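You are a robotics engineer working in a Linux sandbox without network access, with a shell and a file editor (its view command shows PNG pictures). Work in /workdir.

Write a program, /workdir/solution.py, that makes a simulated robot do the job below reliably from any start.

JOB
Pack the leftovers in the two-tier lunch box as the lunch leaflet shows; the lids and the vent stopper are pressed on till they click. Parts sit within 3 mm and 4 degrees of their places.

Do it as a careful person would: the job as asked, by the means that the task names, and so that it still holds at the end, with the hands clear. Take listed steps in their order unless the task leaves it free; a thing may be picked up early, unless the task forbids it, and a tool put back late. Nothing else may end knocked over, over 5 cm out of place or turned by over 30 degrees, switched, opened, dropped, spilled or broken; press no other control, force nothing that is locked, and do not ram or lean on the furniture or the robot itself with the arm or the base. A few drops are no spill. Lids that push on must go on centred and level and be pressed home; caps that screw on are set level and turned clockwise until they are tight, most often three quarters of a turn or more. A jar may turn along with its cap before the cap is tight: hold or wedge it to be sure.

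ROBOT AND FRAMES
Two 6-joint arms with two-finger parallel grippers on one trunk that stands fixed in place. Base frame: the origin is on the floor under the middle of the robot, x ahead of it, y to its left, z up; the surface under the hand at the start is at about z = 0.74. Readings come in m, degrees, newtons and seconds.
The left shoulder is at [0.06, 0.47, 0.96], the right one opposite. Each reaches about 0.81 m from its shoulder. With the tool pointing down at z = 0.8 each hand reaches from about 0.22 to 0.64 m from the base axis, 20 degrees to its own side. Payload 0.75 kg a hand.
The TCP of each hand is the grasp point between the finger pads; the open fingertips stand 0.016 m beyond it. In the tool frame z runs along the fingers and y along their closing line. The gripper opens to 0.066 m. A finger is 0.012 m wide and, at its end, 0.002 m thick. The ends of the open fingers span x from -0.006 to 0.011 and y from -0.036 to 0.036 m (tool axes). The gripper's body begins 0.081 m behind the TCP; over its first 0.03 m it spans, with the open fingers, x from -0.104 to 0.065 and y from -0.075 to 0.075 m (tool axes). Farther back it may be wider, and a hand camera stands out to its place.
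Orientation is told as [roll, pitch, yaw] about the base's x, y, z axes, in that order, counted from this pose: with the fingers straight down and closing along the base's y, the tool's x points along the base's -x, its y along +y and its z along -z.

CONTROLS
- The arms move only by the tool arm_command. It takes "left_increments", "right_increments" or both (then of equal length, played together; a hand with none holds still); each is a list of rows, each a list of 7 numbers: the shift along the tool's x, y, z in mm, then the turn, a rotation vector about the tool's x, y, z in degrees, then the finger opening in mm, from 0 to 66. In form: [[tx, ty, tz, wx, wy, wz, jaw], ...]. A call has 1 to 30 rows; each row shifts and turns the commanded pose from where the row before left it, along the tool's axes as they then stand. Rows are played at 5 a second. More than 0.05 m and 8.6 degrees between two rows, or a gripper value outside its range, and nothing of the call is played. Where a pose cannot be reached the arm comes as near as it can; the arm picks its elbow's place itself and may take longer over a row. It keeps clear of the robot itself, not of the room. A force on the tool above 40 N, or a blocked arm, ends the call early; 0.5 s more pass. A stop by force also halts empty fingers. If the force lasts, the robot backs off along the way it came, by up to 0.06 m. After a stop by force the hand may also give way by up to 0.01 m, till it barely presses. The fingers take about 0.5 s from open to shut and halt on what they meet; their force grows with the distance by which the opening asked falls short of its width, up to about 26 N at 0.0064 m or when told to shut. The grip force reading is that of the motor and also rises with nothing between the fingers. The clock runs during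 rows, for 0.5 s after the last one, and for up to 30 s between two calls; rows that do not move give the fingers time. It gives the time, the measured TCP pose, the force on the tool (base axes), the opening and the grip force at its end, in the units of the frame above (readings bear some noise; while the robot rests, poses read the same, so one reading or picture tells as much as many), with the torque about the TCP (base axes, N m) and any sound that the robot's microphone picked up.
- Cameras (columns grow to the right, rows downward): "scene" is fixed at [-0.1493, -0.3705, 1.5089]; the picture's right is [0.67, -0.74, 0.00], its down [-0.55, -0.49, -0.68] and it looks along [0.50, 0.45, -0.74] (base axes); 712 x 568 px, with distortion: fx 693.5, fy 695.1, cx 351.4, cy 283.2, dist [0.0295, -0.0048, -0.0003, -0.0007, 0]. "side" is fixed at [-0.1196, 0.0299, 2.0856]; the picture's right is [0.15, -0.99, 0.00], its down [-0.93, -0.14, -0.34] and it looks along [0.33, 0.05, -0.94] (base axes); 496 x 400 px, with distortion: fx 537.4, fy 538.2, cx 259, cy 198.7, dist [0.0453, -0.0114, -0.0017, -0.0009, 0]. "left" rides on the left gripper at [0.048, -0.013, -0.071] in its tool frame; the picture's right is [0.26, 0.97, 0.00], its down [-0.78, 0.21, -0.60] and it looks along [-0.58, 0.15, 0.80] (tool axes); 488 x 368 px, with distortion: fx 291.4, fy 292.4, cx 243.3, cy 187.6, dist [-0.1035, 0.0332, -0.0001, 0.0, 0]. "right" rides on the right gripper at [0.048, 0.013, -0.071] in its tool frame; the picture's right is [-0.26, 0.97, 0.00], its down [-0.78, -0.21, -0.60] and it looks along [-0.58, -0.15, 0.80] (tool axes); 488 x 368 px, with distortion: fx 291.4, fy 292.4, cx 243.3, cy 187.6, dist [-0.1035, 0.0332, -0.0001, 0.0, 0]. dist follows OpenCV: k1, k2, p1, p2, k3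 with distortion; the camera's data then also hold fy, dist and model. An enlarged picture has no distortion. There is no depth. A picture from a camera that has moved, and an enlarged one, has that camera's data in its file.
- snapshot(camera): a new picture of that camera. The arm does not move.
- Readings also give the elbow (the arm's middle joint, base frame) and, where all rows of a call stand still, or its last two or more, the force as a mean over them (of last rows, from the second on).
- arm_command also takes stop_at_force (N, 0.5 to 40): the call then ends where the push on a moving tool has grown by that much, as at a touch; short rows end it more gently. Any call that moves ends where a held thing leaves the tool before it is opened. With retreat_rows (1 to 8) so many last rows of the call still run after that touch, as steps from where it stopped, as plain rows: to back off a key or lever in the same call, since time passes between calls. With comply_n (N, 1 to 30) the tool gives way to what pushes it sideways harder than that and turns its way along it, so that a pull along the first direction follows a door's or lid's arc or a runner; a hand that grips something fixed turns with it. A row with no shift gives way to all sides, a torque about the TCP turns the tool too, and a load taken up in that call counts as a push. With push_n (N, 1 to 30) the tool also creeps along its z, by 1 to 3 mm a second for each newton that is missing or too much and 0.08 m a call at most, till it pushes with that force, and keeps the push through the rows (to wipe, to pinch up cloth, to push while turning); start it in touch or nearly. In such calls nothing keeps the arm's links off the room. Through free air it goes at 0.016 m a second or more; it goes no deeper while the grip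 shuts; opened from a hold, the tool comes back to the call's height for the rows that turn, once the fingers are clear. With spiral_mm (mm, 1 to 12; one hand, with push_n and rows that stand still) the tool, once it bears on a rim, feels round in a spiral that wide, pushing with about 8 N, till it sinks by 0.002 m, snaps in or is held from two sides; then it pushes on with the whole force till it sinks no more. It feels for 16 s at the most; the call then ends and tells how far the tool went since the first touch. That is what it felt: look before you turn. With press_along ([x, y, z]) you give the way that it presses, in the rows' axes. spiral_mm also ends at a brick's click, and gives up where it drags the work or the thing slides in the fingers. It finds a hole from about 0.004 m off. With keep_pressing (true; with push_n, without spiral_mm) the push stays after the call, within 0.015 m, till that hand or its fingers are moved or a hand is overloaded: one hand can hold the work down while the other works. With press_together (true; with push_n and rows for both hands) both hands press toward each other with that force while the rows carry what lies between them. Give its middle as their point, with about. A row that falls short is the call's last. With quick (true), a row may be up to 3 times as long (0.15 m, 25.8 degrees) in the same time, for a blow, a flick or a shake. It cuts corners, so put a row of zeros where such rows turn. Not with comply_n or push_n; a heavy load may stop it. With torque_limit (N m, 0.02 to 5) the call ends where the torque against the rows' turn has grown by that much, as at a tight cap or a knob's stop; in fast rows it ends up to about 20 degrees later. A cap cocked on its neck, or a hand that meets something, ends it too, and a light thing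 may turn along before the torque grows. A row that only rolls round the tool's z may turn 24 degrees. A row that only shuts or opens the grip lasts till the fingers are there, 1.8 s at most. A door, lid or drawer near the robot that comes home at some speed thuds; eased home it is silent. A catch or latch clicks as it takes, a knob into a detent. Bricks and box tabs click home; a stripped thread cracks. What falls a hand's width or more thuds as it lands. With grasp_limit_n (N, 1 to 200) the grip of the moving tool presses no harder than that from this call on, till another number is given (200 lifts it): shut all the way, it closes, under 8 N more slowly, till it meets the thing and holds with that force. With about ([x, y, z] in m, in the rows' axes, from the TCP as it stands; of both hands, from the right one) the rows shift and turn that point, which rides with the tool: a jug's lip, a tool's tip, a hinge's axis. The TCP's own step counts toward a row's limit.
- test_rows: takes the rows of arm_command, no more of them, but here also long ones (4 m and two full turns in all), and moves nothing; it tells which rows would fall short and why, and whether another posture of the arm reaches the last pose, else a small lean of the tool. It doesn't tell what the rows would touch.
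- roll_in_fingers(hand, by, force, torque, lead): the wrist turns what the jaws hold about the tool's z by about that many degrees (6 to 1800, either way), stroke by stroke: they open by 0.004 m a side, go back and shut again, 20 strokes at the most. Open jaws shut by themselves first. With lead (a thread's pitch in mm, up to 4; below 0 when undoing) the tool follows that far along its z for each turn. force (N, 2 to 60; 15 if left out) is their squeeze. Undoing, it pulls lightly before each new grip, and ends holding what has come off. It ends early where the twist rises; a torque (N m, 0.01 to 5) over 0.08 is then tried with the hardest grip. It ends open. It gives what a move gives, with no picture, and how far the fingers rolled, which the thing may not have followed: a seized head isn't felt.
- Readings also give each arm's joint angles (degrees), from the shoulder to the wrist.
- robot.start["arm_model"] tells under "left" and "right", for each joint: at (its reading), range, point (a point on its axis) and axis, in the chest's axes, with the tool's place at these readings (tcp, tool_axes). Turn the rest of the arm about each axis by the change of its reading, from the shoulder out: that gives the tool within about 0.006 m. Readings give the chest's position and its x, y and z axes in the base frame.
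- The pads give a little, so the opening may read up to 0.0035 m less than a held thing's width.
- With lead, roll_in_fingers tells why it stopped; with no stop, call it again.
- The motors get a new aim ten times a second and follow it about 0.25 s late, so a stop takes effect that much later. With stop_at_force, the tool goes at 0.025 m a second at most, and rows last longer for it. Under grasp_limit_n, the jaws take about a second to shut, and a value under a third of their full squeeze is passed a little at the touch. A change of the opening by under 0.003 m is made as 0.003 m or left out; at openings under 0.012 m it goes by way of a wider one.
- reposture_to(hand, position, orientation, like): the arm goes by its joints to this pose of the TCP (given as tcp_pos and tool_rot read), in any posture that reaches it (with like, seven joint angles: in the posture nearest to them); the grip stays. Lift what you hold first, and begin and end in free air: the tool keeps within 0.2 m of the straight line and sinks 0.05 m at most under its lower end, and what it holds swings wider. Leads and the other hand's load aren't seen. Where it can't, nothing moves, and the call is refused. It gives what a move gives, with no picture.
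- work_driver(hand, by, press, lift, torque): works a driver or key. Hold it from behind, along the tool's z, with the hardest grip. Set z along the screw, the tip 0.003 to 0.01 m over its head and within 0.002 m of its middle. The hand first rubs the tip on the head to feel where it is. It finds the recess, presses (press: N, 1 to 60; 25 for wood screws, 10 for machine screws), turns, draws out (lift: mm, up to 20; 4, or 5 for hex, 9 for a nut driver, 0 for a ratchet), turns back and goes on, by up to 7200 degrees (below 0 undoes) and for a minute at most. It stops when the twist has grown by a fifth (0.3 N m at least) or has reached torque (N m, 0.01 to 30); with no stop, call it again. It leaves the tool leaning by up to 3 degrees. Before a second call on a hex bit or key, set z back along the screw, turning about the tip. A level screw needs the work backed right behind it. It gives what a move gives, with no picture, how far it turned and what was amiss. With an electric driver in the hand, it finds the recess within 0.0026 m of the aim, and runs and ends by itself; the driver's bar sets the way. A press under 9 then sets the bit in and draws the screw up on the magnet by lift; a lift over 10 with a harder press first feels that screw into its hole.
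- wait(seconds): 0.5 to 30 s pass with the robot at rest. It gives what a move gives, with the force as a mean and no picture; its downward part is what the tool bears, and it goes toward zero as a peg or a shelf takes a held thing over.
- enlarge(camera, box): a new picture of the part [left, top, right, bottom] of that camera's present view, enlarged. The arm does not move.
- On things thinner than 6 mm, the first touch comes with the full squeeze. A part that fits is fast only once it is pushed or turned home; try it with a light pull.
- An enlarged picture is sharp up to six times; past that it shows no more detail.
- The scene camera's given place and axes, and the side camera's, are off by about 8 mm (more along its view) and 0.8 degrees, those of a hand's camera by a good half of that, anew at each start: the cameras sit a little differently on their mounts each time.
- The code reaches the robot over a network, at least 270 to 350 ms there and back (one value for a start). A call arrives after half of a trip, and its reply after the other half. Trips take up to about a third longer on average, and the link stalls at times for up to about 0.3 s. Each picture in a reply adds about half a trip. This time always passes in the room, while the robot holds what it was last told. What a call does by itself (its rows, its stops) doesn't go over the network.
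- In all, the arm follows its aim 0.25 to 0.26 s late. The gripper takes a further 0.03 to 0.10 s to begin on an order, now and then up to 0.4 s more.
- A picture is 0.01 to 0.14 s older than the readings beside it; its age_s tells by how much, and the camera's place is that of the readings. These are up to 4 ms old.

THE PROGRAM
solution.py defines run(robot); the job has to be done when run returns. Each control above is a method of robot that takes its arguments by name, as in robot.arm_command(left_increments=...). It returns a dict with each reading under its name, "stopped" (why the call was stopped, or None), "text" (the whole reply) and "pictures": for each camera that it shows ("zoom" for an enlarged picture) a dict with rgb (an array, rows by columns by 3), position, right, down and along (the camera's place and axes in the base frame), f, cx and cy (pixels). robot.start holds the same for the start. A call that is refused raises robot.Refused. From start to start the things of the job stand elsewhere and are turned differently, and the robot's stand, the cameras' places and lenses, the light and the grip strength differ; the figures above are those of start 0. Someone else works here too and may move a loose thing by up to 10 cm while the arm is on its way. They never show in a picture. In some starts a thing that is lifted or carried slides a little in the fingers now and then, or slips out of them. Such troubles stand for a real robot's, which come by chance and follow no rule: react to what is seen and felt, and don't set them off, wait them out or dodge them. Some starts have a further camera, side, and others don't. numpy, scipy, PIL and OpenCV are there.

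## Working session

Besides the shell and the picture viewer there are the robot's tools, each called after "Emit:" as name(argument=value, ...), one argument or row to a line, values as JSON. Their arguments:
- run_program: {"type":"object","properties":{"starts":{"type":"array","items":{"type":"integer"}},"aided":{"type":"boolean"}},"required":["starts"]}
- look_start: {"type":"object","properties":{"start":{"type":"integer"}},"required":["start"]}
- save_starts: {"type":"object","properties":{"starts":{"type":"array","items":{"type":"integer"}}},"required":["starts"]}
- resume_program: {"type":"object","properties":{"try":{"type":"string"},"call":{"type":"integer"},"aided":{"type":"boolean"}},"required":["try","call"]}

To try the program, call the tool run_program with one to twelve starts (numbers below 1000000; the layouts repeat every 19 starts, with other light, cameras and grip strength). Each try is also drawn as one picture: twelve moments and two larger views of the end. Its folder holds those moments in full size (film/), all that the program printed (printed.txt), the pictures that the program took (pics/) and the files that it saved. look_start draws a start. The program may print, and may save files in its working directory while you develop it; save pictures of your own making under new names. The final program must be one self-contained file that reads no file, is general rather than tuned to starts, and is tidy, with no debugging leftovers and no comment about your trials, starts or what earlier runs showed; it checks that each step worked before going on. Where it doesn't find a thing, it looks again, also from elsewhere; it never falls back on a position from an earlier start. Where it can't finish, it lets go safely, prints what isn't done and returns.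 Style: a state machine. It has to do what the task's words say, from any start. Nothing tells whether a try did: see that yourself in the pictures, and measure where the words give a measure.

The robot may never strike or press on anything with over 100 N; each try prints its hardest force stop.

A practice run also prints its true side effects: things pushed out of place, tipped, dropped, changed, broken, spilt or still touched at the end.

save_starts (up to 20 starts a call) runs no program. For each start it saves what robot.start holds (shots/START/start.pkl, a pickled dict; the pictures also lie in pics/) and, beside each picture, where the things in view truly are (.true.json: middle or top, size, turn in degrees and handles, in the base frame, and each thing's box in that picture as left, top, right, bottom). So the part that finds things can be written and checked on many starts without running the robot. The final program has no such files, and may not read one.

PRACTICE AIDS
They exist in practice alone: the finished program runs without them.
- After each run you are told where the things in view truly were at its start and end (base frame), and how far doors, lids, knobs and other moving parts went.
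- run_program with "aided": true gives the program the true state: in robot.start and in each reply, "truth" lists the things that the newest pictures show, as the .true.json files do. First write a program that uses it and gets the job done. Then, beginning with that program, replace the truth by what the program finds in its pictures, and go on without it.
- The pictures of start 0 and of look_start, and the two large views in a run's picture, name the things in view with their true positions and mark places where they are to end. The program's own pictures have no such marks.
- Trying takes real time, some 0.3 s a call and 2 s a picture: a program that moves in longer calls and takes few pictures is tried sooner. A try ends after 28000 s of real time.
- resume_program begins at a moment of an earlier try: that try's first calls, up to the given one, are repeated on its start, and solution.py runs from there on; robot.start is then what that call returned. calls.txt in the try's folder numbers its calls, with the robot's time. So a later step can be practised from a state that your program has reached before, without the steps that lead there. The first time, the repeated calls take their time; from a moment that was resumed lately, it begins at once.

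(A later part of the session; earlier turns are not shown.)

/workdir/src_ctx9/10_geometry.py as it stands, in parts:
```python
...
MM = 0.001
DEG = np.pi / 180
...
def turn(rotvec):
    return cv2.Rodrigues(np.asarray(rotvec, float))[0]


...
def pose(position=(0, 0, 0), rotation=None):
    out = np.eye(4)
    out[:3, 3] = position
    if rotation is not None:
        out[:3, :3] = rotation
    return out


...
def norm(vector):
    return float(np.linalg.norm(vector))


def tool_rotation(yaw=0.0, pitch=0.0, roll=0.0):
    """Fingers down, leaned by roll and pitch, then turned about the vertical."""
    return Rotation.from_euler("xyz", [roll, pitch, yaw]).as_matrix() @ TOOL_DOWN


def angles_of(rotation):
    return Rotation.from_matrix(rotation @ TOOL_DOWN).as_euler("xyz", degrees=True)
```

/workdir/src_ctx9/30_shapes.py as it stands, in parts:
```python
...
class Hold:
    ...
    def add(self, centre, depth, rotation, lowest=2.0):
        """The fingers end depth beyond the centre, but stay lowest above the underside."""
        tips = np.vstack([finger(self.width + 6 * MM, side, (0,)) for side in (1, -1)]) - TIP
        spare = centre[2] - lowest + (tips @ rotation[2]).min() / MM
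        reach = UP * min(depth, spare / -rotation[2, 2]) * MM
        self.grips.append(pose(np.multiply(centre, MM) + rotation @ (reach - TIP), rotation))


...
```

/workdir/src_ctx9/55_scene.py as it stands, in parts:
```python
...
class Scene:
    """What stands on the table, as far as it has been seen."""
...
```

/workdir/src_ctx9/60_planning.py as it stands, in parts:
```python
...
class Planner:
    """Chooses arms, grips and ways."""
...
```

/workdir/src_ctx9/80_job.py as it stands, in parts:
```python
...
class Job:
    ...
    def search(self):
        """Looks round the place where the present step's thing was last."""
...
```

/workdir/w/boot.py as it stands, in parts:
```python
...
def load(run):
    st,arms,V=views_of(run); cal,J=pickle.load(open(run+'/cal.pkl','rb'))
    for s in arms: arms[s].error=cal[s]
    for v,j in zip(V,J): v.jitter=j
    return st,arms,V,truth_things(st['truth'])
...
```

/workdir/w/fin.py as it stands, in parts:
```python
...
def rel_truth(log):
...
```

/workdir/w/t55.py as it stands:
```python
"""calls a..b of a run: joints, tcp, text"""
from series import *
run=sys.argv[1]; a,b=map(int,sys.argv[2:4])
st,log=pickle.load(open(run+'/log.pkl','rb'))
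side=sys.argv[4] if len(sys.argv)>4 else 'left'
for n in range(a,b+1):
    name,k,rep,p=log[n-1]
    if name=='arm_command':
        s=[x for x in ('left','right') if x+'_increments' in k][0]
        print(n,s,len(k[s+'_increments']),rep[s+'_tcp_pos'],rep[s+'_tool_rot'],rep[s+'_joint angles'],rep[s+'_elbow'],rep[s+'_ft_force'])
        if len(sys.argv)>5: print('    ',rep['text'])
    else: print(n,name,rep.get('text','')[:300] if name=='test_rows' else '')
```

```bash
cd /workdir && cat w/sim.py; cat w/series.py; cat src/55_scene.py
```

```text
from boot import *
import time, lib, traceback
class Fake:
    class Refused(Exception): pass
    def __init__(s,st): s.start=st; s.state=dict(st); s.cmd={}; s.n=0; s.rows=0; s.low=9
    def test_rows(s,**k): return {'text':'ok'}
    def reply(s,arm,cmd,jaw):
        q=arm.solve(cmd,arm.q)
        if q is None: q=arm.q; print('   unreachable',arm.side,cmd[:3,3],s.job.name)
        q=q-(arm.aim_for(q)-q); t=arm.chain(q)[0]; d=arm.side
        s.state.update({d+'_tcp_pos':t[:3,3].tolist(),d+'_tool_rot':angles_of(t[:3,:3]).tolist(),d+'_joint angles':np.insert(q/DEG,2,0).tolist(),d+'_finger_gap':max(jaw,arm.load.kind.hold.width if arm.load else 0),'stopped':None})
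        return dict(s.state)
    def arm_command(s,**k):
        s.n+=1
        for arm in s.job.arms:
            rows=k.get(arm.side+'_increments')
            if rows:
                s.rows+=len(rows); assert len(rows)<=30
                for r in rows: assert norm(r[:3])<=50 and norm(r[3:6])<=8.6, r
                return s.reply(arm,arm.command,rows[-1][6]*MM)
def follow(arm,path,still=0,**k):
    job=arm.robot.job; T=np.array([arm.true_tool(q) for q in path])
    if job.name in('carry','preview','approach','check','press','search','finish') and len(path)>6:
        r=job.planner.room(T[1:],arm.gap,load=arm.load_points).min()
        if r<.005: print('   close %.1f'%(r*1e3),job.name,job.step.kind.name if job.todo else '',arm.side)
    arm.q=path[-1]; arm.command=arm.chain(arm.aim_for(arm.q))[0]; arm.read=arm.chain(arm.q)[0]; arm.robot.n+=1; arm.robot.rows+=len(path)+3
Arm.follow=follow
def fingers(arm,opening,rows=2,**k): arm.jaw=opening; arm.gap=max(opening,arm.load.kind.hold.width if arm.load else 0); arm.robot.n+=1; arm.robot.rows+=rows
Arm.fingers=fingers
def push(arm,q,forces): arm.clicked=True; arm.robot.n+=3
Arm.push=push
Arm.regain=lambda arm,rise: None
def look(e,part=None): e.robot.n+=1; e.robot.looks+=1; e.views.append(None)
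Eyes.look=look; Eyes.misses=lambda e,t: False
def locate(sc,kind,views,middle,radius,depth): return [(1.0,sc.lost)]
Scene.locate=locate
for run in sys.argv[1:]:
    st,arms,V,sc=load_scene(run); f=Fake(st); f.looks=0; job=f.job=Job(f); job.scene.things[:]=sc.things; job.scene.missing=[]
    for a in job.arms:
        a.error=a.surveyed=arms[a.side].error; a.q=a.joints_for(parking(a),a.q)
    state=job.choose; t0=time.time(); out=[]
    while state:
        job.name=state.__name__; job.scene.lost=th=job.thing
        try: nxt=state()
        except OutOfReach as e:
            print('   OutOfReach',job.name,job.step.kind.name,[x.name for x in traceback.extract_tb(e.__traceback__)][1:]); nxt=job.setback(job.recover)
        if job.name=='plan':
            l=job.leg
            if l: out.append('%s%.0f/%.0f°%s'%(l.arm.side[0],l.cost,tilt_of(job.destination()@l.grip)/DEG,'' if l.last else '>'))
            else: out.append('NONE')
        if job.name=='tick_off': out.append(th.kind.name[:3]+' ')
        state=nxt
    print(run[5:],'%.0fs'%(time.time()-t0),'calls',f.n,'looks',f.looks,'rows',f.rows,''.join(out),flush=True)
import resource; print('maxrss MB',resource.getrusage(resource.RUSAGE_SELF).ru_maxrss//1024)
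"""Offline replay of look series saved by dev/j.py."""
from data import *
KINDS={k.name:k for k in [*INVENTORY,DECK,SEALED_POT]}
def thing_of(p):
    t=Thing(KINDS[p[0]],p[1].copy()); t.packed,_,t.inspected=p[2:5]; return t
class Run:
    def __init__(s,run):
        s.run=run; s.start,s.log=pickle.load(open(run+'/log.pkl','rb')); s.series=pickle.load(open(run+'/series.pkl','rb'))
        s.files=[f for f in sorted(glob.glob(run+'/pics/*.png'),key=lambda f:int(os.path.basename(f).split('_')[0])) if not os.path.basename(f).startswith('000')]
        r=R(); r.start=s.start; s.robot=r; s.arms={k:Arm(r,k) for k in('left','right')}
    def pic(s,i):
        f=s.files[i-1]; j=json.load(open(f[:-3]+'json')); j['rgb']=cv2.imread(f)[:,:,::-1].copy(); return j
    def setup(s,S):
        arm=s.arms[S['side']]
        for k,v in S['arm'].items(): setattr(arm,k,np.copy(v) if v.ndim else float(v))
        sc=Scene(); sc.things[:]=[thing_of(p) for p in S['things']]; sc.missing=[]
        arm.load,arm.held=(Thing(KINDS[S['load'][0]],np.eye(4)),S['load'][1].copy()) if S['load'] else (None,None)
        e=Eyes(s.robot,sc); T=sc.things
        s.box=T[S['box']] if S['box'] is not None else None; s.thing=arm.load or (T[S['thing']] if S['thing'] is not None else None)
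        return arm,sc,e,{T[i]:d for i,d in S['doubts'].items()}
    def replay(s,S,error=None,doubts=None):
        arm,sc,e,d=s.setup(S); e.begin(arm,doubts(s,d) if doubts else d,S['error'] if error is None else error)
        for l in S['looks']:
            arm.q,arm.gap=l['q'],l['gap']; e.picture=lambda a,part=None: s.pic(l['pic']); e.look(); yield e,l
def true_pose(truth,t,near=None):
    kind=POT if t.kind is SEALED_POT else t.kind
    c=[u for u in truth or [] if KN.get(u['name']) is kind]
    if not c: return None
    u=min(c,key=lambda u:norm(np.array(u['centre'])-t.middle))
    if norm(np.array(u['centre'])-t.middle)>.03: return None
    yaw=u['yaw']*DEG+(np.pi/2 if kind is DIVIDER else 0)
    yaw=yaw_of(t.pose)+wrap(yaw-yaw_of(t.pose),np.pi) if kind.period else yaw_of(t.pose)
    return flat_pose(*u['centre'][:2],u['centre'][2]-kind.size[2]/2,yaw)


# ---------------------------------------------------------------- the scene

INVENTORY = {POT_LID: 2, PLUM: 2, SPINACH: 2, CUP: 2, CHICKEN: 2, LOWER_TIER: 1, BOX_LID: 1, UPPER_TIER: 1, POT: 2,
             RICE: 2, DIVIDER: 2, STOPPER: 1, TRAY: 1, MAT: 1, LEAFLET: 1}
DISTINCT = (POT_LID, PLUM, SPINACH, CUP, CHICKEN, LOWER_TIER, BOX_LID)
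NEAR_EDGE = 0.15
MARGINS = {LEAFLET: 6 * MM}


class Scene:
    """What stands on the table, as far as it has been seen."""

    def __init__(self):
        self.things = [Thing(DECK, np.eye(4))]
        self.missing = [kind for kind, count in INVENTORY.items() for _ in range(count)]

    def all_of(self, *kinds):
        return [thing for thing in self.things if thing.kind in kinds]

    def packed(self):
        return [thing for thing in self.things if thing.packed]

    def in_the_open(self):
        """The things that no tier or lid covers."""
        level = max((thing.pose[2, 3] for thing in self.packed() if thing.kind in COVERS), default=0.0)
        return [thing for thing in self.things if not thing.packed or thing.pose[2, 3] >= level]

    def add_find(self, thing):
        self.missing.remove(thing.kind)
        self.things.append(thing)

    def move_packed(self, change):
        for thing in self.packed():
            thing.pose = change @ thing.pose

    @contextmanager
    def without(self, things):
        self.things[:] = [thing for thing in self.things if thing not in things]
        try:
            yield
        finally:
            self.things.extend(things)

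    def under(self, point, own=None):
        """The topmost tray or tier that has a point over its floor, or None."""
        basins = [thing for thing in self.things if thing.kind.floor and thing is not own
                  and np.all(np.abs(apply(inverse(thing.pose), point)[:2]) < thing.kind.size[:2] / 2)
                  and thing.pose[2, 3] < point[2]]
        return max(basins, key=lambda thing: thing.pose[2, 3], default=None)

    def ground(self, point, own=None):
        basin = self.under(point, own)
        if basin is None:
            return TABLE_Z
        return basin.kind.floor + (TABLE_Z if basin.kind in FIXTURES else basin.pose[2, 3])

    def set_on_ground(self, thing, within=np.inf):
        ground = TABLE_Z if thing.kind in FIXTURES else self.ground(thing.middle, thing)
        height = thing.points[:, 2].min() - ground
        if height < within:
            thing.pose = raised(thing.pose, -height)

    def clearance(self, points, ignore=(), limit=12 * MM):
        """Distance from each point to the nearest thing, up to limit."""
        flat = points.reshape(-1, 3)
        room = np.minimum(flat[:, 2] - TABLE_Z + FLOOR_SLACK, limit)
        low, high = flat.min(0) - 2 * limit, flat.max(0) + 2 * limit
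        for thing in self.things:
            corners = thing.points
            if thing in ignore or np.any(corners.min(0) > high) or np.any(corners.max(0) < low):
                continue
            local, margin = apply(inverse(thing.pose), flat), MARGINS.get(thing.kind, 0.0)
            for least, most, offsets in thing.kind.solids:
                near = np.all((local > least - limit - margin) & (local < most + limit + margin), 1)
                room[near] = np.minimum(room[near], (local[near] @ DIRECTIONS.T - offsets).max(1) - margin)
        return room.reshape(points.shape[:-1])

    def free(self, outlines, own):
        """Which outlines, lying just over the ground, keep well away from the things and from the rims."""
        if not len(outlines):
            return np.zeros(0, bool)
        from_things = self.clearance(outlines + 20 * MM * UP, [own, *self.all_of(TRAY, MAT)], 22 * MM)
        from_small = self.clearance(outlines + 3 * MM * UP, [own, *self.all_of(TRAY, MAT)], 10 * MM)
        from_rims = self.clearance(outlines - MM * UP, [own], 7 * MM)
        return (from_things.min(1) > 21 * MM) & (from_small.min(1) > 9 * MM) & (from_rims.min(1) > 5 * MM)

    def taken(self, thing):
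        """Whether a find is only a part of something that is known already."""
        for other in self.things:
            if other.kind.colour == thing.kind.colour:
                local = apply(inverse(other.pose), thing.middle)
                if np.all(np.abs(local[:2]) < other.kind.size[:2] / 2 + 3 * MM) and abs(local[2]) < 60 * MM:
                    return True
        return False

    def locate(self, kind, views, middle=TABLE_MIDDLE, radius=TABLE_RADIUS, depth=2):
        """Things of a kind that the views show near middle, and that are not known otherwise; the surest first."""
        finds = []
        for rest in kind.rests:
            lying = tilt_of(rest) > 1
            turns = 8 if lying and not kind.period else 2 if kind.period == 2 * np.pi else 1
            wide = int(np.clip(kind.size[0] / (10 * MM), 8, 24))
            covers = self.all_of(*{MAT: (BOX_LID, UPPER_TIER, DIVIDER), LEAFLET: (TRAY, MAT)}.get(kind, ()))
            for where in patches(views, kind, rest, middle, radius, covers, float(kind is MAT))[:6]:
                if where[0, 3] < NEAR_EDGE or self.taken(Thing(kind, where)):
                    continue
                trials = []
                for yaw in np.arange(turns) * 2 * np.pi / turns:
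                    centre = apply(where, kind.middle)
                    thing = Thing(kind, pose(centre, turn(UP * yaw)) @ shifted(where, -centre))
                    quality, seen = fit(thing, views, leeway(wide, depth, 15), (wide, wide // 2, 4, 3))
                    trials.append((quality * min(1.0, 0.5 + seen) * (0.9 if lying else 1.0), thing))
                finds.append(max(trials, key=lambda trial: trial[0]))
        return sorted(finds, key=lambda find: -find[0])

    def take_stock(self, views, kinds, least=0.5):
        """Adds the things of some kinds that are missing and that the views show."""
        for kind in [kind for kind in dict.fromkeys(kinds) if kind in self.missing]:
            for quality, thing in self.locate(kind, views):
                if quality > least and kind in self.missing and not self.taken(thing):
                    self.add_find(thing)
                    self.set_on_ground(thing)

    def register(self, views, reaches):
        """Adjusts the things and the calibration of the arms to all views together."""
        things = [thing for thing in self.things if thing.kind is not DECK]
        for thing in things:
            self.set_on_ground(thing)
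        beliefs = [Belief([thing], leeway(15, 0.5 if self.all_of(TRAY, MAT)[1:] else 2, 10)) for thing in things]
        for reach in reaches:
            sightings = [Sighting(view, thing, reach) for view in views for thing in things]
            sightings = [s for s in sightings if s.seen > 0.25 and len(s.points) > 0.4 * s.visible]
            adjust(sightings, beliefs, {view.arm for view in views}, max(1.0, reach / 3), 2)
```

```bash
cd /workdir && cat > w/t56.py <<'E'
"""outcomes of test_rows with their poses in the reading frame"""
from series import *
import re
D=[]
for f in sorted(glob.glob('runs/0[12]*/log.pkl')):
    if f<'runs/016': continue
    st,log=pickle.load(open(f,'rb')); cmd={}
    for n,(name,k,rep,p) in enumerate(log):
        if name=='reposture_to': cmd[k['hand']]=pose(k['position'],tool_rotation(*np.radians(k['orientation'])[::-1]))
        if name in('arm_command','test_rows'):
            for s in('left','right'):
                if s+'_increments' in k and s in cmd:
                    c=cmd[s]; P=[]
                    for r in k[s+'_increments']: c=c@pose(np.array(r[:3])*MM,turn(np.array(r[3:6])*DEG)); P.append(c)
                    if name=='arm_command':
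                        cmd[s]=c
                        if rep['stopped'] or 'out of reach' in rep['text']: del cmd[s]
                        else:
                            for q in P:
                                if q[0,3]<.28 and q[2,3]<.8: D.append((q,0,r[6],s,'cmd'))
                    else:
                        t=rep['text']; m=re.match(r'.*short: row ([\d, ]+) \(',t)
                        bad=[int(x) for x in m.group(1).split(',')] if m else []
                        if bad==[len(P)] and 'body' in t: D.append((c,float(re.search(r'short by (\S+) m',t).group(1)),r[6],s,'test'))
                        elif not bad and c[0,3]<.3 and c[2,3]<.85: D.append((c,0,r[6],s,'test'))
pickle.dump(D,open('w/reach.pkl','wb'))
print(len(D),sum(d[1]>0 for d in D))
seen=set()
for c,short,jaw,s,kind in sorted(D,key=lambda d:abs(angles_of(d[0][:3,:3])[2])):
    a=angles_of(c[:3,:3]); key=(round(c[0,3]*200),round(c[2,3]*200),round(a[2]/10),round(a[1]/5),short>0)
    if key in seen or not short: continue
    seen.add(key); print(s[0],np.round(c[:3,3]*1e3),a,jaw,short)
E
python3 w/t56.py | head -90
```

```text
7571 215
l [248. 512. 778.] [ 0.31 -9.87 -1.06] 16.0 0.009
l [233. -53. 783.] [  2.14  -3.73 -31.44] 56.0 0.011
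l [232. -53. 774.] [  2.17  -3.76 -31.78] 59.0 0.019
l [233. -53. 774.] [  2.2   -3.72 -31.79] 59.0 0.02
r [234. -19. 787.] [ 0.24 -3.39 32.05] 41.5 0.004
l [239. -55. 776.] [  3.17  -3.55 -37.55] 59.0 0.018
l [238. -39. 788.] [  3.18  -3.33 -37.61] 52.0 0.006
l [239. -39. 787.] [  3.19  -3.43 -37.84] 52.0 0.004
l [230. -81. 788.] [-4.84  7.96 39.49] 56.0 0.008
l [232. -96. 777.] [-5.    8.02 39.8 ] 59.0 0.01
r [ 239. -238.  773.] [  2.14  -0.89 -44.2 ] 35.0 0.015
r [235. -43. 774.] [  9.56   9.14 -44.29] 43.5 0.026
r [235. -19. 784.] [-0.74 -2.92 44.81] 45.5 0.014
r [235. -19. 782.] [-0.81 -2.93 44.91] 34.5 0.016
l [232. -39. 786.] [  3.1   -2.99 -46.8 ] 52.0 0.021
r [232. -18. 783.] [-0.66 -3.2  47.03] 34.5 0.021
r [233. -17. 786.] [-0.43 -3.45 47.3 ] 34.5 0.016
r [237. -68. 778.] [ 8.19 -3.64 50.43] 36.5 0.005
l [234. -94. 779.] [-13.47 -11.89 -53.84] 54.0 0.008
l [230. -81. 778.] [-5.22  9.18 54.21] 47.0 0.027
r [233. -28. 770.] [  2.59  20.06 -55.43] 50.5 0.014
r [232. -26. 771.] [  2.21  10.12 -55.88] 50.5 0.025
r [238. -21. 788.] [-0.59 -1.8  57.95] 41.5 0.007
r [237. -21. 788.] [-0.6  -1.96 58.06] 41.5 0.008
r [234. -18. 783.] [-1.52 -2.63 59.92] 34.5 0.029
r [238. -30. 787.] [ 0.16  1.07 59.95] 41.5 0.007
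r [ 238. -231.  773.] [-1.39 -1.92 60.81] 35.0 0.029
r [231. -17. 783.] [-1.45 -2.92 62.04] 34.5 0.029
l [231. -89. 781.] [ -4.05  -4.14 -64.7 ] 47.0 0.028
r [236. -67. 778.] [ 7.24 -3.84 65.47] 36.5 0.011
l [230. -80. 780.] [ 1.64 10.72 69.32] 47.0 0.022
r [234. -68. 774.] [ 0.43 -3.03 71.35] 36.5 0.034
r [238. -44. 785.] [ 0.54  0.81 74.79] 45.5 0.014
r [237. -44. 784.] [ 0.57  0.8  74.92] 45.5 0.015
r [ 237. -231.  773.] [-1.84 -1.51 75.8 ] 35.0 0.034
l [232. -54. 781.] [ -2.86  -0.79 -76.44] 56.0 0.025
r [230. -17. 783.] [-2.14 -2.46 77.05] 34.5 0.034
r [ 242. -253.  777.] [ 0.23 -3.06 77.12] 35.0 0.011
r [231. -16. 786.] [-2.07 -2.79 77.33] 34.5 0.029
l [231. -90. 782.] [ -3.19  -3.28 -79.59] 47.0 0.029
l [273.  74. 770.] [-16.76   8.97  79.95] 54.0 0.005
r [236. -96. 777.] [  6.58 -12.24  80.07] 54.0 0.014
r [233. -92. 775.] [-0.09 -2.91 80.41] 45.5 0.037
r [235. -66. 778.] [ 6.3  -3.79 80.54] 36.5 0.011
l [277.  71. 772.] [-17.41  -1.02  80.74] 54.0 0.004
l [228. -88. 782.] [ -2.51 -13.13 -80.8 ] 47.0 0.037
l [235. -92. 786.] [ -5.92 -12.79 -82.41] 47.0 0.01
r [ 235. -156.  770.] [ -4.76   0.34 -83.38] 54.0 0.018
l [219.  24. 771.] [10.07  2.02 84.62] 54.0 0.059
r [233. -69. 788.] [-0.04 -2.91 86.21] 41.5 0.021
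r [229. -24. 773.] [  1.51   1.07 -86.26] 50.5 0.044
r [233. -68. 774.] [-0.36 -3.04 86.37] 36.5 0.036
r [232. -69. 786.] [-0.28 -2.88 86.73] 41.5 0.025
r [234. -40. 774.] [ 4.45 -1.34 86.97] 54.0 0.011
r [233. -42. 775.] [  4.55 -11.25  87.47] 54.0 0.021
r [236. -20. 784.] [-1.48 -1.36 87.57] 45.5 0.012
r [236. -20. 788.] [-1.39 -1.27 87.94] 41.5 0.008
r [ 222. -171.  780.] [-18.3  -10.61 -87.95] 54.0 0.019
r [ 221. -173.  777.] [-18.43  -0.32 -88.03] 54.0 0.024
r [ 220. -217.  777.] [-15.29 -10.75 -88.07] 54.0 0.045
r [ 232. -200.  772.] [ 5.76 -1.94 88.44] 54.0 0.015
r [ 229. -145.  769.] [  2.76   1.59 -88.55] 45.5 0.039
r [237. -69. 775.] [ -0.73  -0.82 -89.04] 43.5 0.013
r [ 236. -256.  768.] [-0.36 -0.05 89.12] 54.0 0.025
r [ 233. -145.  770.] [ -4.64  -8.11 -89.27] 54.0 0.014
r [232. -17. 784.] [-2.55 -1.58 89.79] 45.5 0.029
r [232. -17. 782.] [-2.61 -1.53 89.91] 34.5 0.031
l [237. -35. 785.] [  1.28   1.16 -90.12] 45.0 0.01
l [275.  52. 777.] [-18.84 -19.66  90.24] 54.0 0.008
r [ 234. -137.  769.] [ 4.57  7.92 90.67] 54.0 0.015
r [ 225. -207.  774.] [ -8.   -10.93 -90.81] 45.5 0.039
r [ 224. -209.  771.] [ -8.21  -0.69 -90.83] 45.5 0.043
l [274.  46. 774.] [ 18.07   9.56 -90.84] 54.0 0.014
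r [ 236. -264.  768.] [  0.29  -0.06 -90.84] 54.0 0.027
l [272.  45. 776.] [ 21.01   9.4  -90.97] 54.0 0.024
r [233. -74. 782.] [ 0.8   0.75 91.3 ] 45.5 0.02
l [229. -55. 783.] [  4.26  -0.08 -91.33] 56.0 0.037
r [ 232. -142.  770.] [  2.97 -11.54  91.64] 54.0 0.034
r [ 219. -211.  777.] [ 18.65 -10.28  91.78] 54.0 0.021
l [271.  49. 773.] [ 17.38  -0.43 -91.78] 54.0 0.014
r [232. -30. 775.] [ 4.12 -1.88 91.84] 43.5 0.016
r [ 220. -166.  778.] [ 18.56 -10.18  91.85] 54.0 0.01
r [ 220. -210.  776.] [18.47  0.24 91.89] 54.0 0.025
r [ 220. -208.  776.] [15.23 10.66 91.9 ] 54.0 0.041
r [ 221. -165.  778.] [18.37  0.26 91.95] 54.0 0.014
r [ 222. -163.  779.] [18.23 10.52 92.02] 54.0 0.012
r [230. -31. 776.] [  4.11 -11.65  92.3 ] 43.5 0.024
l [268.  51. 773.] [ 16.77 -10.44 -92.53] 54.0 0.016
r [231.  52. 781.] [-3.32 -4.6  92.6 ] 24.5 0.032
```

```bash
cd /workdir && cat > w/t57.py <<'E'
from series import *
from scipy.optimize import minimize
D=pickle.load(open('w/reach.pkl','rb'))
seen={}
for d in D:
    a=angles_of(d[0][:3,:3]); seen[(round(d[0][0,3]*400),round(d[0][2,3]*400),*np.round(a/3),d[1]>0)]=d
D=list(seen.values()); print(len(D))
y=np.array([d[1]>0 for d in D]); T=np.array([d[0] for d in D])
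def dist(p):
    x0,z0,xa,xb,yy,zz,xc=p
    pts=np.array([(x,v,zz) for x in np.linspace(xa,xb,9) for v in (-yy,yy)]+[(x,v,zz) for x in (xa,xb) for v in np.linspace(-yy,yy,9)])*MM
    W=pts@T[:,:3,:3].transpose(0,2,1)+T[:,None,:3,3]
    dx,dz=W[...,0]/MM-x0,W[...,2]/MM-z0
    return np.where((dx>0)&(dz>0),np.hypot(dx,dz),np.maximum(dx,dz)).min(1)-xc
def loss(p):
    d=dist(p); return np.mean(np.logaddexp(0,np.where(y,d,-d)/1.0)*np.where(y,3,1))
best=None
for x0 in ([172,833,-104,65,75,-81,10],[172,833,-40,65,75,-60,10],[172,833,-30,55,60,-50,5],[172,833,-20,50,70,-70,10]):
    r=minimize(loss,x0,method='Nelder-Mead',options=dict(maxfev=3000)); d=dist(r.x); print(np.round(r.x,1),r.fun,'miss bad',np.sum(y&(d>0)),'of',y.sum(),'miss good',np.sum(~y&(d<0)))
    if best is None or r.fun<best.fun: best=r
d=dist(best.x)
print(np.round(np.sort(d[y])[-20:],1)); print(np.round(np.sort(d[~y])[:20],1))
# my own model
sc=Scene(); pl=Planner(sc,[])
room=np.array([pl.room(t,dd[2]*MM) for t,dd in zip(T,D)])/MM
print('own: bad',np.round(np.percentile(room[y],[0,25,50,75,90,100]),1),'good',np.round(np.percentile(room[~y],[0,5,10,25,50]),1))
E
python3 w/t57.py
```

```text
3014
[195.9 865.7  -9.1  11.5  41.3 -82.4   5.5] 0.2789359165109366 miss bad 38 of 181 miss good 115
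[196.6 867.2  -9.9  12.   42.5 -82.4   3.6] 0.2787575682351338 miss bad 37 of 181 miss good 113
[ 190.6 1143.4  -12.8   14.5   44.7  -78.7    5.9] 0.30441783456589266 miss bad 39 of 181 miss good 110
[196.  866.1  -9.4  11.7  41.8 -82.3   4.9] 0.27887878144023753 miss bad 37 of 181 miss good 116
[ 3.5  3.6  3.8  5.   5.1  5.2  5.4  5.7  5.9  6.   6.   6.   6.5  7.3  8.   8.3  9.1  9.5 10.2 21.4]
[-5.4 -5.3 -5.  -4.9 -4.7 -4.7 -4.7 -4.5 -4.5 -4.4 -4.4 -4.4 -4.3 -4.3 -4.2 -4.1 -4.  -4.  -4.  -3.9]
own: bad [-8.   2.2  6.2  7.9 10.8 15. ] good [-6.2  6.5  8.6 13.7 15. ]
```

```bash
cd /workdir && cat > w/t58.py <<'E'
"""time series of true offsets of some kinds"""
from fin import *
run=sys.argv[1]; keys=sys.argv[2].split(',')
st,log=pickle.load(open(run+'/log.pkl','rb')); last=None
states={}
import re
for l in open(run+'/dev.txt'):
    m=re.match(r'> (.*) call (\d+)',l)
    if m: states[int(m.group(2))]=m.group(1)
for n,row in rel_truth(log):
    tr=log[n-1][2]['truth']
    tiers=[(u['name'][:3],u['centre'],u['yaw']) for u in tr if 'tier' in u['name']]
    s=' '.join('%s%+d(%.1f %.1f z%.0f)'%(k[0],k[1],*off,z) for k,off,yaw,z in sorted(row,key=lambda r:r[0]) if k[0] in keys)
    if s and s!=last: print(n,states[max(k for k in states if k<n)][:22].ljust(22),s,tiers)
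    last=s or last
E
python3 w/t58.py runs/023_start9 spi,chi | tail -40 | cut -c1-260
```

```text
115 set_down chicken piece chi+1(2.1 -1.8 z9) [('low', [0.337, 0.064, 0.767], -178.0), ('upp', [0.426, 0.32, 0.771], -90.0)]
116 set_down chicken piece chi+1(1.1 -1.8 z7) [('low', [0.337, 0.064, 0.767], -178.0), ('upp', [0.426, 0.32, 0.771], -90.0)]
117 release chicken piece  chi+1(1.1 -1.8 z4) [('low', [0.337, 0.064, 0.767], -178.0), ('upp', [0.426, 0.32, 0.771], -90.0)]
138 grasp chicken piece    chi+1(1.0 -2.8 z7) [('low', [0.337, 0.064, 0.767], -178.0), ('upp', [0.426, 0.32, 0.771], -90.0)]
139 set_down chicken piece chi+1(0.1 0.2 z10) [('low', [0.337, 0.064, 0.767], -178.0), ('upp', [0.426, 0.32, 0.771], -90.0)]
140 set_down chicken piece chi+1(-0.8 1.3 z9) [('low', [0.337, 0.064, 0.767], -178.0), ('upp', [0.426, 0.32, 0.771], -90.0)]
141 set_down chicken piece chi+1(1.1 0.2 z8) [('low', [0.337, 0.064, 0.767], -178.0), ('upp', [0.426, 0.32, 0.771], -90.0)]
142 set_down chicken piece chi+1(-0.9 0.3 z7) [('low', [0.337, 0.064, 0.767], -178.0), ('upp', [0.426, 0.32, 0.771], -90.0)]
143 set_down chicken piece chi+1(0.1 0.2 z5) [('low', [0.337, 0.064, 0.767], -178.0), ('upp', [0.426, 0.32, 0.771], -90.0)]
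144 release chicken piece  chi+1(0.1 0.2 z4) [('low', [0.337, 0.064, 0.767], -178.0), ('upp', [0.426, 0.32, 0.771], -90.0)]
253 set_down chicken piece chi-1(-1.0 0.2 z26) chi+1(0.1 0.2 z4) [('low', [0.337, 0.064, 0.767], -178.0), ('upp', [0.426, 0.32, 0.771], -90.0)]
254 set_down chicken piece chi-1(-1.0 1.2 z17) chi+1(0.1 0.2 z4) [('low', [0.337, 0.064, 0.767], -178.0), ('upp', [0.426, 0.32, 0.771], -90.0)]
255 set_down chicken piece chi-1(-0.0 1.2 z6) chi+1(0.1 0.2 z4) [('low', [0.337, 0.064, 0.767], -178.0), ('upp', [0.426, 0.32, 0.771], -90.0)]
256 set_down chicken piece chi-1(-1.0 0.2 z5) chi+1(0.1 0.2 z4) [('low', [0.337, 0.064, 0.767], -178.0), ('upp', [0.426, 0.32, 0.771], -90.0)]
257 release chicken piece  chi-1(-1.0 0.2 z4) chi+1(0.1 0.2 z4) [('low', [0.337, 0.064, 0.767], -178.0), ('upp', [0.426, 0.32, 0.771], -90.0)]
290 set_down spinach clump chi-1(-1.0 0.2 z4) chi+1(0.1 0.2 z4) spi+1(-0.9 0.3 z30) [('low', [0.337, 0.064, 0.767], -178.0), ('upp', [0.426, 0.32, 0.771], -90.0)]
291 set_down spinach clump chi-1(-1.0 0.2 z4) chi+1(0.1 0.2 z4) spi+1(0.1 0.2 z28) [('low', [0.337, 0.064, 0.767], -178.0), ('upp', [0.426, 0.32, 0.771], -90.0)]
292 set_down spinach clump chi-1(-1.0 0.2 z4) chi+1(0.1 0.2 z4) spi+1(-0.9 -0.7 z28) [('low', [0.337, 0.064, 0.767], -178.0), ('upp', [0.426, 0.32, 0.771], -90.0)]
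293 set_down spinach clump chi-1(-1.0 0.2 z4) chi+1(0.1 0.2 z4) spi+1(-0.9 -0.7 z30) [('low', [0.337, 0.064, 0.767], -178.0), ('upp', [0.426, 0.32, 0.771], -90.0)]
294 set_down spinach clump chi-1(-1.0 0.2 z4) chi+1(0.1 0.2 z4) spi+1(0.2 1.2 z27) [('low', [0.337, 0.064, 0.767], -178.0), ('upp', [0.426, 0.32, 0.771], -90.0)]
295 release spinach clump  chi-1(-1.0 0.2 z4) chi+1(0.1 0.2 z4) spi+1(-0.8 1.3 z26) [('low', [0.337, 0.064, 0.767], -178.0), ('upp', [0.426, 0.32, 0.771], -90.0)]
326 set_down spinach clump chi-1(-1.0 0.2 z4) chi+1(0.1 0.2 z4) spi-1(1.1 3.2 z29) spi+1(-0.8 1.3 z26) [('low', [0.337, 0.064, 0.767], -178.0), ('upp', [0.426, 0.32, 0.771], -90.0)]
327 set_down spinach clump chi-1(-1.0 0.2 z4) chi+1(0.1 0.2 z4) spi+1(-0.8 1.3 z26) [('low', [0.337, 0.064, 0.767], -178.0), ('upp', [0.426, 0.32, 0.771], -90.0)]
328 set_down spinach clump chi-1(-1.0 0.2 z4) chi+1(0.1 0.2 z4) spi-1(0.1 4.2 z31) spi+1(-0.8 1.3 z26) [('low', [0.337, 0.064, 0.767], -178.0), ('upp', [0.426, 0.32, 0.771], -90.0)]
329 set_down spinach clump chi-1(-1.0 0.2 z4) chi+1(0.1 0.2 z4) spi-1(0.0 2.2 z31) spi+1(-0.8 1.3 z26) [('low', [0.337, 0.064, 0.767], -178.0), ('upp', [0.426, 0.32, 0.771], -90.0)]
330 set_down spinach clump chi-1(-1.0 0.2 z4) chi+1(0.1 0.2 z4) spi-1(0.1 3.2 z28) spi+1(-0.8 1.3 z26) [('low', [0.337, 0.064, 0.767], -178.0), ('upp', [0.426, 0.32, 0.771], -90.0)]
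331 set_down spinach clump chi-1(-1.0 0.2 z4) chi+1(0.1 0.2 z4) spi+1(-0.8 1.3 z26) [('low', [0.337, 0.064, 0.767], -178.0), ('upp', [0.426, 0.32, 0.771], -90.0)]
332 set_down spinach clump chi-1(-1.0 0.2 z4) chi+1(0.1 0.2 z4) spi-1(-0.9 3.2 z28) spi+1(-0.8 1.3 z26) [('low', [0.337, 0.064, 0.767], -178.0), ('upp', [0.426, 0.32, 0.771], -90.0)]
333 set_down spinach clump chi-1(-1.0 0.2 z4) chi+1(0.1 0.2 z4) spi-1(0.0 2.2 z29) spi+1(-0.8 1.3 z26) [('low', [0.337, 0.064, 0.767], -178.0), ('upp', [0.426, 0.32, 0.771], -90.0)]
335 release spinach clump  chi-1(-1.0 0.2 z4) chi+1(0.1 0.2 z4) spi-1(0.0 2.2 z26) spi+1(-0.8 1.3 z26) [('low', [0.337, 0.064, 0.767], -178.0), ('upp', [0.426, 0.32, 0.771], -90.0)]
600 set_down upper tier    chi-1(-1.0 0.2 z4) chi+1(0.1 -0.8 z4) spi-1(-0.0 1.2 z26) spi+1(-1.8 1.3 z26) [('low', [0.337, 0.064, 0.767], -178.0), ('upp', [0.337, 0.066, 0.818], 2.0)]
603 set_down upper tier    chi-1(-1.0 0.2 z4) chi+1(0.1 0.2 z4) spi-1(0.0 2.2 z26) spi+1(-0.8 1.3 z26) [('low', [0.337, 0.065, 0.767], -178.0), ('upp', [0.338, 0.066, 0.817], 2.0)]
672 set_down divider       chi-1(-1.0 0.2 z4) chi+1(0.1 0.2 z4) spi-1(0.0 2.2 z26) spi+1(-1.8 1.3 z26) [('low', [0.337, 0.066, 0.767], -178.0), ('upp', [0.337, 0.066, 0.815], 2.0)]
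1129 release fluted cup     chi-1(-1.0 1.2 z4) chi+1(0.2 1.2 z4) spi-1(0.0 2.2 z26) spi+1(-1.8 2.3 z26) [('low', [0.337, 0.067, 0.767], -178.0), ('upp', [0.337, 0.067, 0.815], 2.0)]
1301 set_down lid           chi-1(-1.0 1.2 z4) chi+1(0.1 0.2 z4) spi-1(0.0 2.2 z26) spi+1(-1.8 2.3 z26) [('low', [0.337, 0.067, 0.767], -178.0), ('upp', [0.337, 0.067, 0.815], 2.0)]
1302 set_down lid           chi-1(-1.0 2.2 z4) chi+1(-0.8 2.3 z4) spi-1(0.1 4.2 z26) spi+1(-2.8 3.3 z26) [('low', [0.336, 0.069, 0.767], -178.0), ('upp', [0.336, 0.069, 0.815], 2.0)]
1327 press lid              chi-1(-1.0 2.2 z4) chi+1(-0.8 2.3 z4) spi-1(0.1 4.2 z26) spi+1(-1.8 3.3 z26) [('low', [0.336, 0.069, 0.767], -178.0), ('upp', [0.336, 0.07, 0.815], 2.0)]
1328 press lid              chi-1(-1.0 2.2 z4) chi+1(-0.8 2.3 z4) spi-1(0.1 3.2 z26) spi+1(-1.8 3.3 z26) [('low', [0.336, 0.069, 0.767], -178.0), ('upp', [0.336, 0.07, 0.815], 2.0)]
1330 press lid              chi-1(-1.0 2.2 z4) chi+1(-0.8 2.3 z4) spi-1(0.1 3.2 z26) spi+1(-2.8 3.3 z26) [('low', [0.336, 0.07, 0.767], -178.0), ('upp', [0.336, 0.071, 0.815], 2.0)]
1392 press vent stopper     chi-1(-1.0 2.2 z4) chi+1(-0.8 2.3 z4) spi-1(0.1 4.2 z26) spi+1(-2.8 3.3 z26) [('low', [0.336, 0.07, 0.767], -178.0), ('upp', [0.336, 0.071, 0.815], 2.0)]
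```

```bash
cd /workdir && sed -n '793,835p' runs/023_start9/dev.txt | cut -c1-200; python3 w/t55.py runs/023_start9 1294 1306; python3 - <<'E'
import pickle
st,log=pickle.load(open('/workdir/runs/023_start9/log.pkl','rb'))
for n in range(1294,1308):
    tr=log[n-1][2].get('truth')
    if tr: print(n,[(u['name'][:9],u['centre'],u['yaw'],u['tilt']) for u in tr if 'tier' in u['name'] or 'lid' in u['name']])
E
```

```text
  RESULT plum [50.8 29.9 14. ] yaw 0.0 TRUE [51.1 30.2 14.1] yaw 0 tilt 0 corr 0 setb 1
> plan lid call 1269 t=2154
  leg left last cost 0.0 pick [ -0.    -0.   -89.24] place [342.29  69.52 867.64] [0.   0.   3.14] open 36 cpu 0.1
> preview lid call 1270 t=2155
  look 1272 cal (0.1 0.4 0.8|-0.0 0.1 0.0) box (-0.5 -0.1 -0.0|-0.0 -0.0 -0.0) lid:30/30 upp:119/119 +7
  look 1274 cal (0.0 0.3 0.4|0.1 0.1 0.0) box (-0.6 0.2 -0.0|-0.0 -0.0 -0.1) lid:15/15 upp:109/109 +7
> approach lid call 1274 t=2162
  look 1276 cal (-0.2 0.4 -0.3|0.1 0.1 0.1) box (0.3 0.3 0.0|-0.0 0.0 0.1) lid:118/118 upp:113/113 +6
  look 1278 cal (-0.5 0.5 -0.3|0.1 0.1 0.1) box (0.3 0.3 0.0|-0.0 -0.0 0.1) lid:120/120 +0
> grasp lid call 1278 t=2169
  settle 1283 (-2.1 2.0 0.6|0.6 0.6 0.0) F [-0.3  0.2 -0.8]
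  settle 1288 (-2.0 2.7 0.5|0.7 0.8 -0.0) F [ 1.3 -0.5 -2.5]
  gap 21.2 (-3.7 0.0 0.6|0.0 0.0 0.0)
> carry lid call 1290 t=2184
  load q1.00 seen0.24 (-4.1 0.4 0.3|-1.0 -0.5 -0.1) gap 21.2
  look 1292 cal (-0.0 0.4 0.4|0.1 0.1 0.0) box (0.0 0.0 0.0|0.0 0.0 0.0)  +0
  load q0.87 seen0.24 (-4.0 0.4 0.3|-0.9 -0.6 -0.0) gap 21.2
  look 1294 cal (0.0 0.3 0.4|0.1 0.1 0.0) box (0.0 0.0 0.0|0.0 0.0 0.0)  +0
> set_down lid call 1294 t=2194
  settle 1300 (0.4 0.5 1.7|0.2 0.2 -0.0) F [ 2.  -2.   0.3]
  settle 1304 (0.4 1.1 -0.3|0.5 0.3 -0.1) F [-0.8  2.3 -2. ]
  lower 1305 entry 11 (0.9 0.8 2.0|0.3 0.0 -0.0) F [-0.8  2.1 -1.9]
> release lid call 1305 t=2222
> press lid call 1308 t=2226
  look 1310 cal (0.2 -0.4 1.0|-0.2 -0.1 0.0) box (0.0 0.0 0.0|0.0 0.0 0.0) lid:117/117 +0
  look 1312 cal (0.1 -0.5 0.9|-0.2 -0.0 0.0) box (0.0 0.0 0.0|0.0 0.0 0.0) lid:122/122 +0
  settle 1319 (-0.3 1.6 0.3|0.5 0.3 -0.3) F [-2.1  3.  -1.4]
  settle 1322 (0.7 0.2 -0.3|0.4 0.1 -0.2) F [ 3.3 -3.6  0.9]
  lower 1323 entry 12 (0.8 0.2 2.3|0.2 0.3 0.0) F [ 0.9 -2.1  1.1]
  push 1324 8 (0.9 0.5 -0.1|0.2 0.3 0.0) z 866.4 F [ 0.9 -1.2  4.9]
  push 1325 12 (0.8 0.6 -0.1|0.3 0.3 0.0) z 866.3 F [-2.3  1.6  8.4]
  push 1326 16 (0.8 0.7 -0.1|0.3 0.3 0.0) z 866.2 F [-0.6  1.4 14.3]
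  HEARD 1327 snap
  push 1327 20 (0.8 0.6 -1.1|0.2 0.3 0.0) z 865.1 F [-1.8 -0.2 16.6]
  push 1328 24 (0.8 0.6 -0.1|0.2 0.4 0.0) z 865.1 F [-0.1 -0.6 25.9]
  push 1329 0 (0.5 2.1 1.2|0.4 0.3 0.0) z 866.3 F [-3.7  4.3 -2.1]
> check lid call 1331 t=2267
  look 1333 cal (-0.1 -0.4 -0.4|-0.0 0.0 -0.0) box (0.0 0.0 0.0|0.0 0.0 0.0) lid:135/140 +0
  look 1334 cal (-0.3 -0.4 -1.0|-0.0 0.1 -0.0) box (0.0 0.0 0.0|0.0 0.0 0.0) lid:167/167 +0
  others
> tick_off lid call 1334 t=2273
  RESULT lid [-1.7  2.5 45. ] yaw 0.4  corr 1 setb 0
> search vent stopper call 1334 t=2273
1294 enlarge 
1295 left 5 [0.3383, 0.0653, 0.8751] [0.6, -2.4, -4.3] [56.4, 31.7, 0.0, 79.6, -2.4, 67.7, 53.0] [0.1751, 0.2959, 1.184] [-2.0, 0.6, -2.6]
1296 left 4 [0.3386, 0.0624, 0.8776] [0.1, -2.5, -4.2] [56.5, 31.7, 0.0, 79.1, -2.2, 67.8, 53.0] [0.1751, 0.2959, 1.184] [0.0, -2.6, -1.3]
1297 left 4 [0.3378, 0.0627, 0.8763] [0.3, -2.6, -4.5] [56.6, 31.7, 0.0, 79.4, -2.3, 67.6, 53.0] [0.1751, 0.2959, 1.184] [0.1, -2.0, -1.2]
1298 left 4 [0.3373, 0.063, 0.8759] [0.3, -2.5, -4.4] [56.6, 31.7, 0.0, 79.5, -2.3, 67.6, 53.0] [0.1751, 0.2959, 1.184] [2.6, -4.9, -0.6]
1299 left 4 [0.3372, 0.0631, 0.875] [0.2, -2.5, -4.4] [56.6, 31.7, 0.0, 79.7, -2.3, 67.3, 53.0] [0.1751, 0.2959, 1.184] [0.1, -0.9, -1.3]
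1300 left 4 [0.3378, 0.0625, 0.8776] [0.3, -2.5, -4.4] [56.6, 31.7, 0.0, 79.2, -2.3, 67.8, 53.0] [0.1751, 0.2959, 1.184] [2.0, -2.0, 0.3]
1301 left 5 [0.3375, 0.0633, 0.8668] [0.6, -2.2, -4.5] [56.6, 32.6, 0.0, 79.8, -2.3, 66.8, 53.0] [0.1771, 0.2931, 1.181] [0.0, -1.0, -2.5]
1302 left 4 [0.3367, 0.0635, 0.8651] [0.6, -2.3, -4.5] [56.6, 32.5, 0.0, 80.2, -2.4, 66.3, 53.0] [0.1761, 0.2931, 1.181] [0.3, -2.4, -2.0]
1303 left 4 [0.3369, 0.0643, 0.8656] [0.7, -2.2, -4.5] [56.6, 32.5, 0.0, 80.2, -2.3, 66.5, 52.9] [0.177, 0.2941, 1.1809] [-0.1, -2.9, -2.8]
1304 left 4 [0.3377, 0.0631, 0.8676] [0.5, -2.3, -4.5] [56.5, 32.5, 0.0, 79.8, -2.3, 66.7, 52.9] [0.177, 0.2941, 1.1809] [-0.8, 2.3, -2.0]
1305 left 4 [0.3381, 0.0628, 0.8669] [0.3, -2.6, -4.5] [56.5, 32.5, 0.0, 80.0, -2.4, 66.3, 53.0] [0.176, 0.2937, 1.1809] [-0.8, 2.1, -1.9]
1306 left 2 [0.3382, 0.0628, 0.8671] [0.3, -2.6, -4.5] [56.5, 32.5, 0.0, 80.0, -2.4, 66.3, 53.0] [0.176, 0.2937, 1.1809] [-0.7, 0.8, -0.8]
1294 [('lower lun', [0.337, 0.067, 0.767], -178.0, 0), ('upper lun', [0.337, 0.067, 0.815], 2.0, 0)]
1295 [('lower lun', [0.337, 0.067, 0.767], -178.0, 0), ('upper lun', [0.337, 0.067, 0.815], 2.0, 0)]
1296 [('lower lun', [0.337, 0.067, 0.767], -178.0, 0), ('upper lun', [0.337, 0.067, 0.815], 2.0, 0)]
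1297 [('lower lun', [0.337, 0.067, 0.767], -178.0, 0), ('upper lun', [0.337, 0.067, 0.815], 2.0, 0)]
1298 [('lower lun', [0.337, 0.067, 0.767], -178.0, 0), ('upper lun', [0.337, 0.067, 0.815], 2.0, 0)]
1299 [('lower lun', [0.337, 0.067, 0.767], -178.0, 0), ('upper lun', [0.337, 0.067, 0.815], 2.0, 0)]
1300 [('lower lun', [0.337, 0.067, 0.767], -178.0, 0), ('upper lun', [0.337, 0.067, 0.815], 2.0, 0)]
1301 [('lower lun', [0.337, 0.067, 0.767], -178.0, 0), ('upper lun', [0.337, 0.067, 0.815], 2.0, 0)]
1302 [('lower lun', [0.336, 0.069, 0.767], -178.0, 0), ('upper lun', [0.336, 0.069, 0.815], 2.0, 0)]
1303 [('lower lun', [0.336, 0.069, 0.767], -178.0, 0), ('upper lun', [0.336, 0.069, 0.815], 2.0, 0)]
1304 [('lower lun', [0.336, 0.069, 0.767], -178.0, 0), ('upper lun', [0.336, 0.069, 0.815], 2.0, 0)]
1305 [('lower lun', [0.336, 0.069, 0.767], -178.0, 0), ('upper lun', [0.336, 0.069, 0.815], 2.0, 0)]
1306 [('lower lun', [0.336, 0.069, 0.767], -178.0, 0), ('upper lun', [0.336, 0.069, 0.815], 2.0, 0)]
1307 [('lower lun', [0.336, 0.069, 0.767], -178.0, 0), ('upper lun', [0.336, 0.069, 0.815], 2.0, 0)]
```

```bash
cd /workdir && cat > w/t59.py <<'E'
"""moves of the lower tier by state, and drift of its contents after the upper tier is on"""
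from fin import *
import re,collections
tot=collections.Counter()
for run in sys.argv[1:]:
    if not os.path.exists(run+'/log.pkl'): continue
    st,log=pickle.load(open(run+'/log.pkl','rb')); states={0:'start'}
    for l in open(run+'/dev.txt'):
        m=re.match(r'> (.*) call (\d+)',l)
        if m: states[int(m.group(2))]=m.group(1)
    ref=None; ev=[]; first=None
    for n,(name,k,rep,p) in enumerate(log,1):
        for u in rep.get('truth') or []:
            if u['name'].startswith('lower'):
                c=np.array(u['centre'][:2])*1e3
                if ref is not None and norm(c-ref)>.5:
                    s=states[max(k for k in states if k<n)]; d=c-ref
                    ev.append((n,s,d))
                ref=c
    # merge by state
    out=[]
    for n,s,d in ev:
        if out and out[-1][1]==s and n-out[-1][0]<25: out[-1][2]=out[-1][2]+d
        else: out.append([n,s,d])
    out=[o for o in out if norm(o[2])>.5]
    for n,s,d in out:
        if norm(d)<20: tot[s]+=norm(d)
    H=rel_truth(log); up=min([k for k,v in states.items() if v.startswith('plan upper')],default=10**6)
    a={};b={}
    for n,row in H:
        for key,off,yaw,z in row:
            if key[0] in('chi','spi','ric'):
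                if n<=up: a[key]=off
                else: b[key]=off
    drift=np.mean([b[k]-a[k] for k in b if k in a],0) if b else 0
    print(run[5:],'drift',drift,' | '.join('%d %s(%.0f %.0f)'%(n,s[:3]+' '+s.split()[1][:5] if ' ' in s.strip() else s,*d) for n,s,d in out if norm(d)>1.2))
print([(k,round(v)) for k,v in tot.most_common(25)])
E
python3 w/t59.py runs/023_* runs/022_* runs/021_*
```

```text
023_start11 drift 0 
023_start13 drift [ 0.   -0.17] 61 set divid(-2 0) | 531 set upper(-1 1)
023_start14 drift 0 180 rel chick(-1 -2)
023_start15 drift [-0.17  0.01] 65 set divid(0 2)
023_start17 drift 0 62 set divid(-2 1) | 637 set divid(-1 1)
023_start18 drift 0 
023_start3 drift 0 520 gra sauce(2 -1)
023_start5 drift 0 62 set divid(-2 -1) | 215 gra chick(1 -1) | 283 gra chick(2 0) | 331 gra chick(1 -1) | 785 set upper(-1 1)
023_start8 drift 0 500 gra sauce(3 -5)
023_start9 drift 0 39 pre divid(-47 -43) | 69 set divid(-1 1) | 1302 set lid(-1 2)
022_start1 drift 0 
022_start10 drift 0 57 set upper(-1 1) | 344 set lid(1 1)
022_start12 drift 0 59 set upper(1 1) | 247 set lid(-1 -1) | 308 set vent(-1 -1)
022_start14 drift 0 62 set upper(0 2)
022_start15 drift 0 59 set upper(1 -1)
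022_start17 drift 0 60 set upper(-1 1) | 425 gra plum(2 -7) | 482 gra flute(-3 0) | 483 dro flute(-1 1)
022_start18 drift 0 60 set upper(-1 1)
022_start3 drift 0 371 rel plum(-3 0)
022_start6 drift 0 64 set upper(1 1) | 84 gra flute(3 -3) | 354 set lid(0 2)
022_start8 drift 0 
021_start0 drift [-0.02  0.5 ] 
021_start11 drift 0 39 pre divid(70 -14) | 1248 gra plum(3 -10)
021_start12 drift 0 61 set divid(1 2)
021_start13 drift [ 0.17 -0.12] 59 set divid(-2 1)
021_start16 drift 0 
021_start2 drift [0.56 0.3 ] 515 set divid(2 0) | 541 set divid(1 1)
021_start3 drift 0 
021_start4 drift [ 0.   -0.33] 
021_start9 drift 0 
[('set_down divider', 30), ('set_down upper tier', 25), ('grasp plum', 18), ('set_down lid', 9), ('grasp sauce pot', 8), ('grasp chicken piece', 8), ('grasp fluted cup', 7), ('set_down vent stopper', 6), ('press pot lid', 6), ('release chicken piece', 4), ('release plum', 4), ('press vent stopper', 3), ('release fluted cup', 3), ('press lid', 3), ('dropped fluted cup', 1), ('set_down fluted cup', 1), ('grasp upper tier', 1), ('release pot lid', 1)]
```

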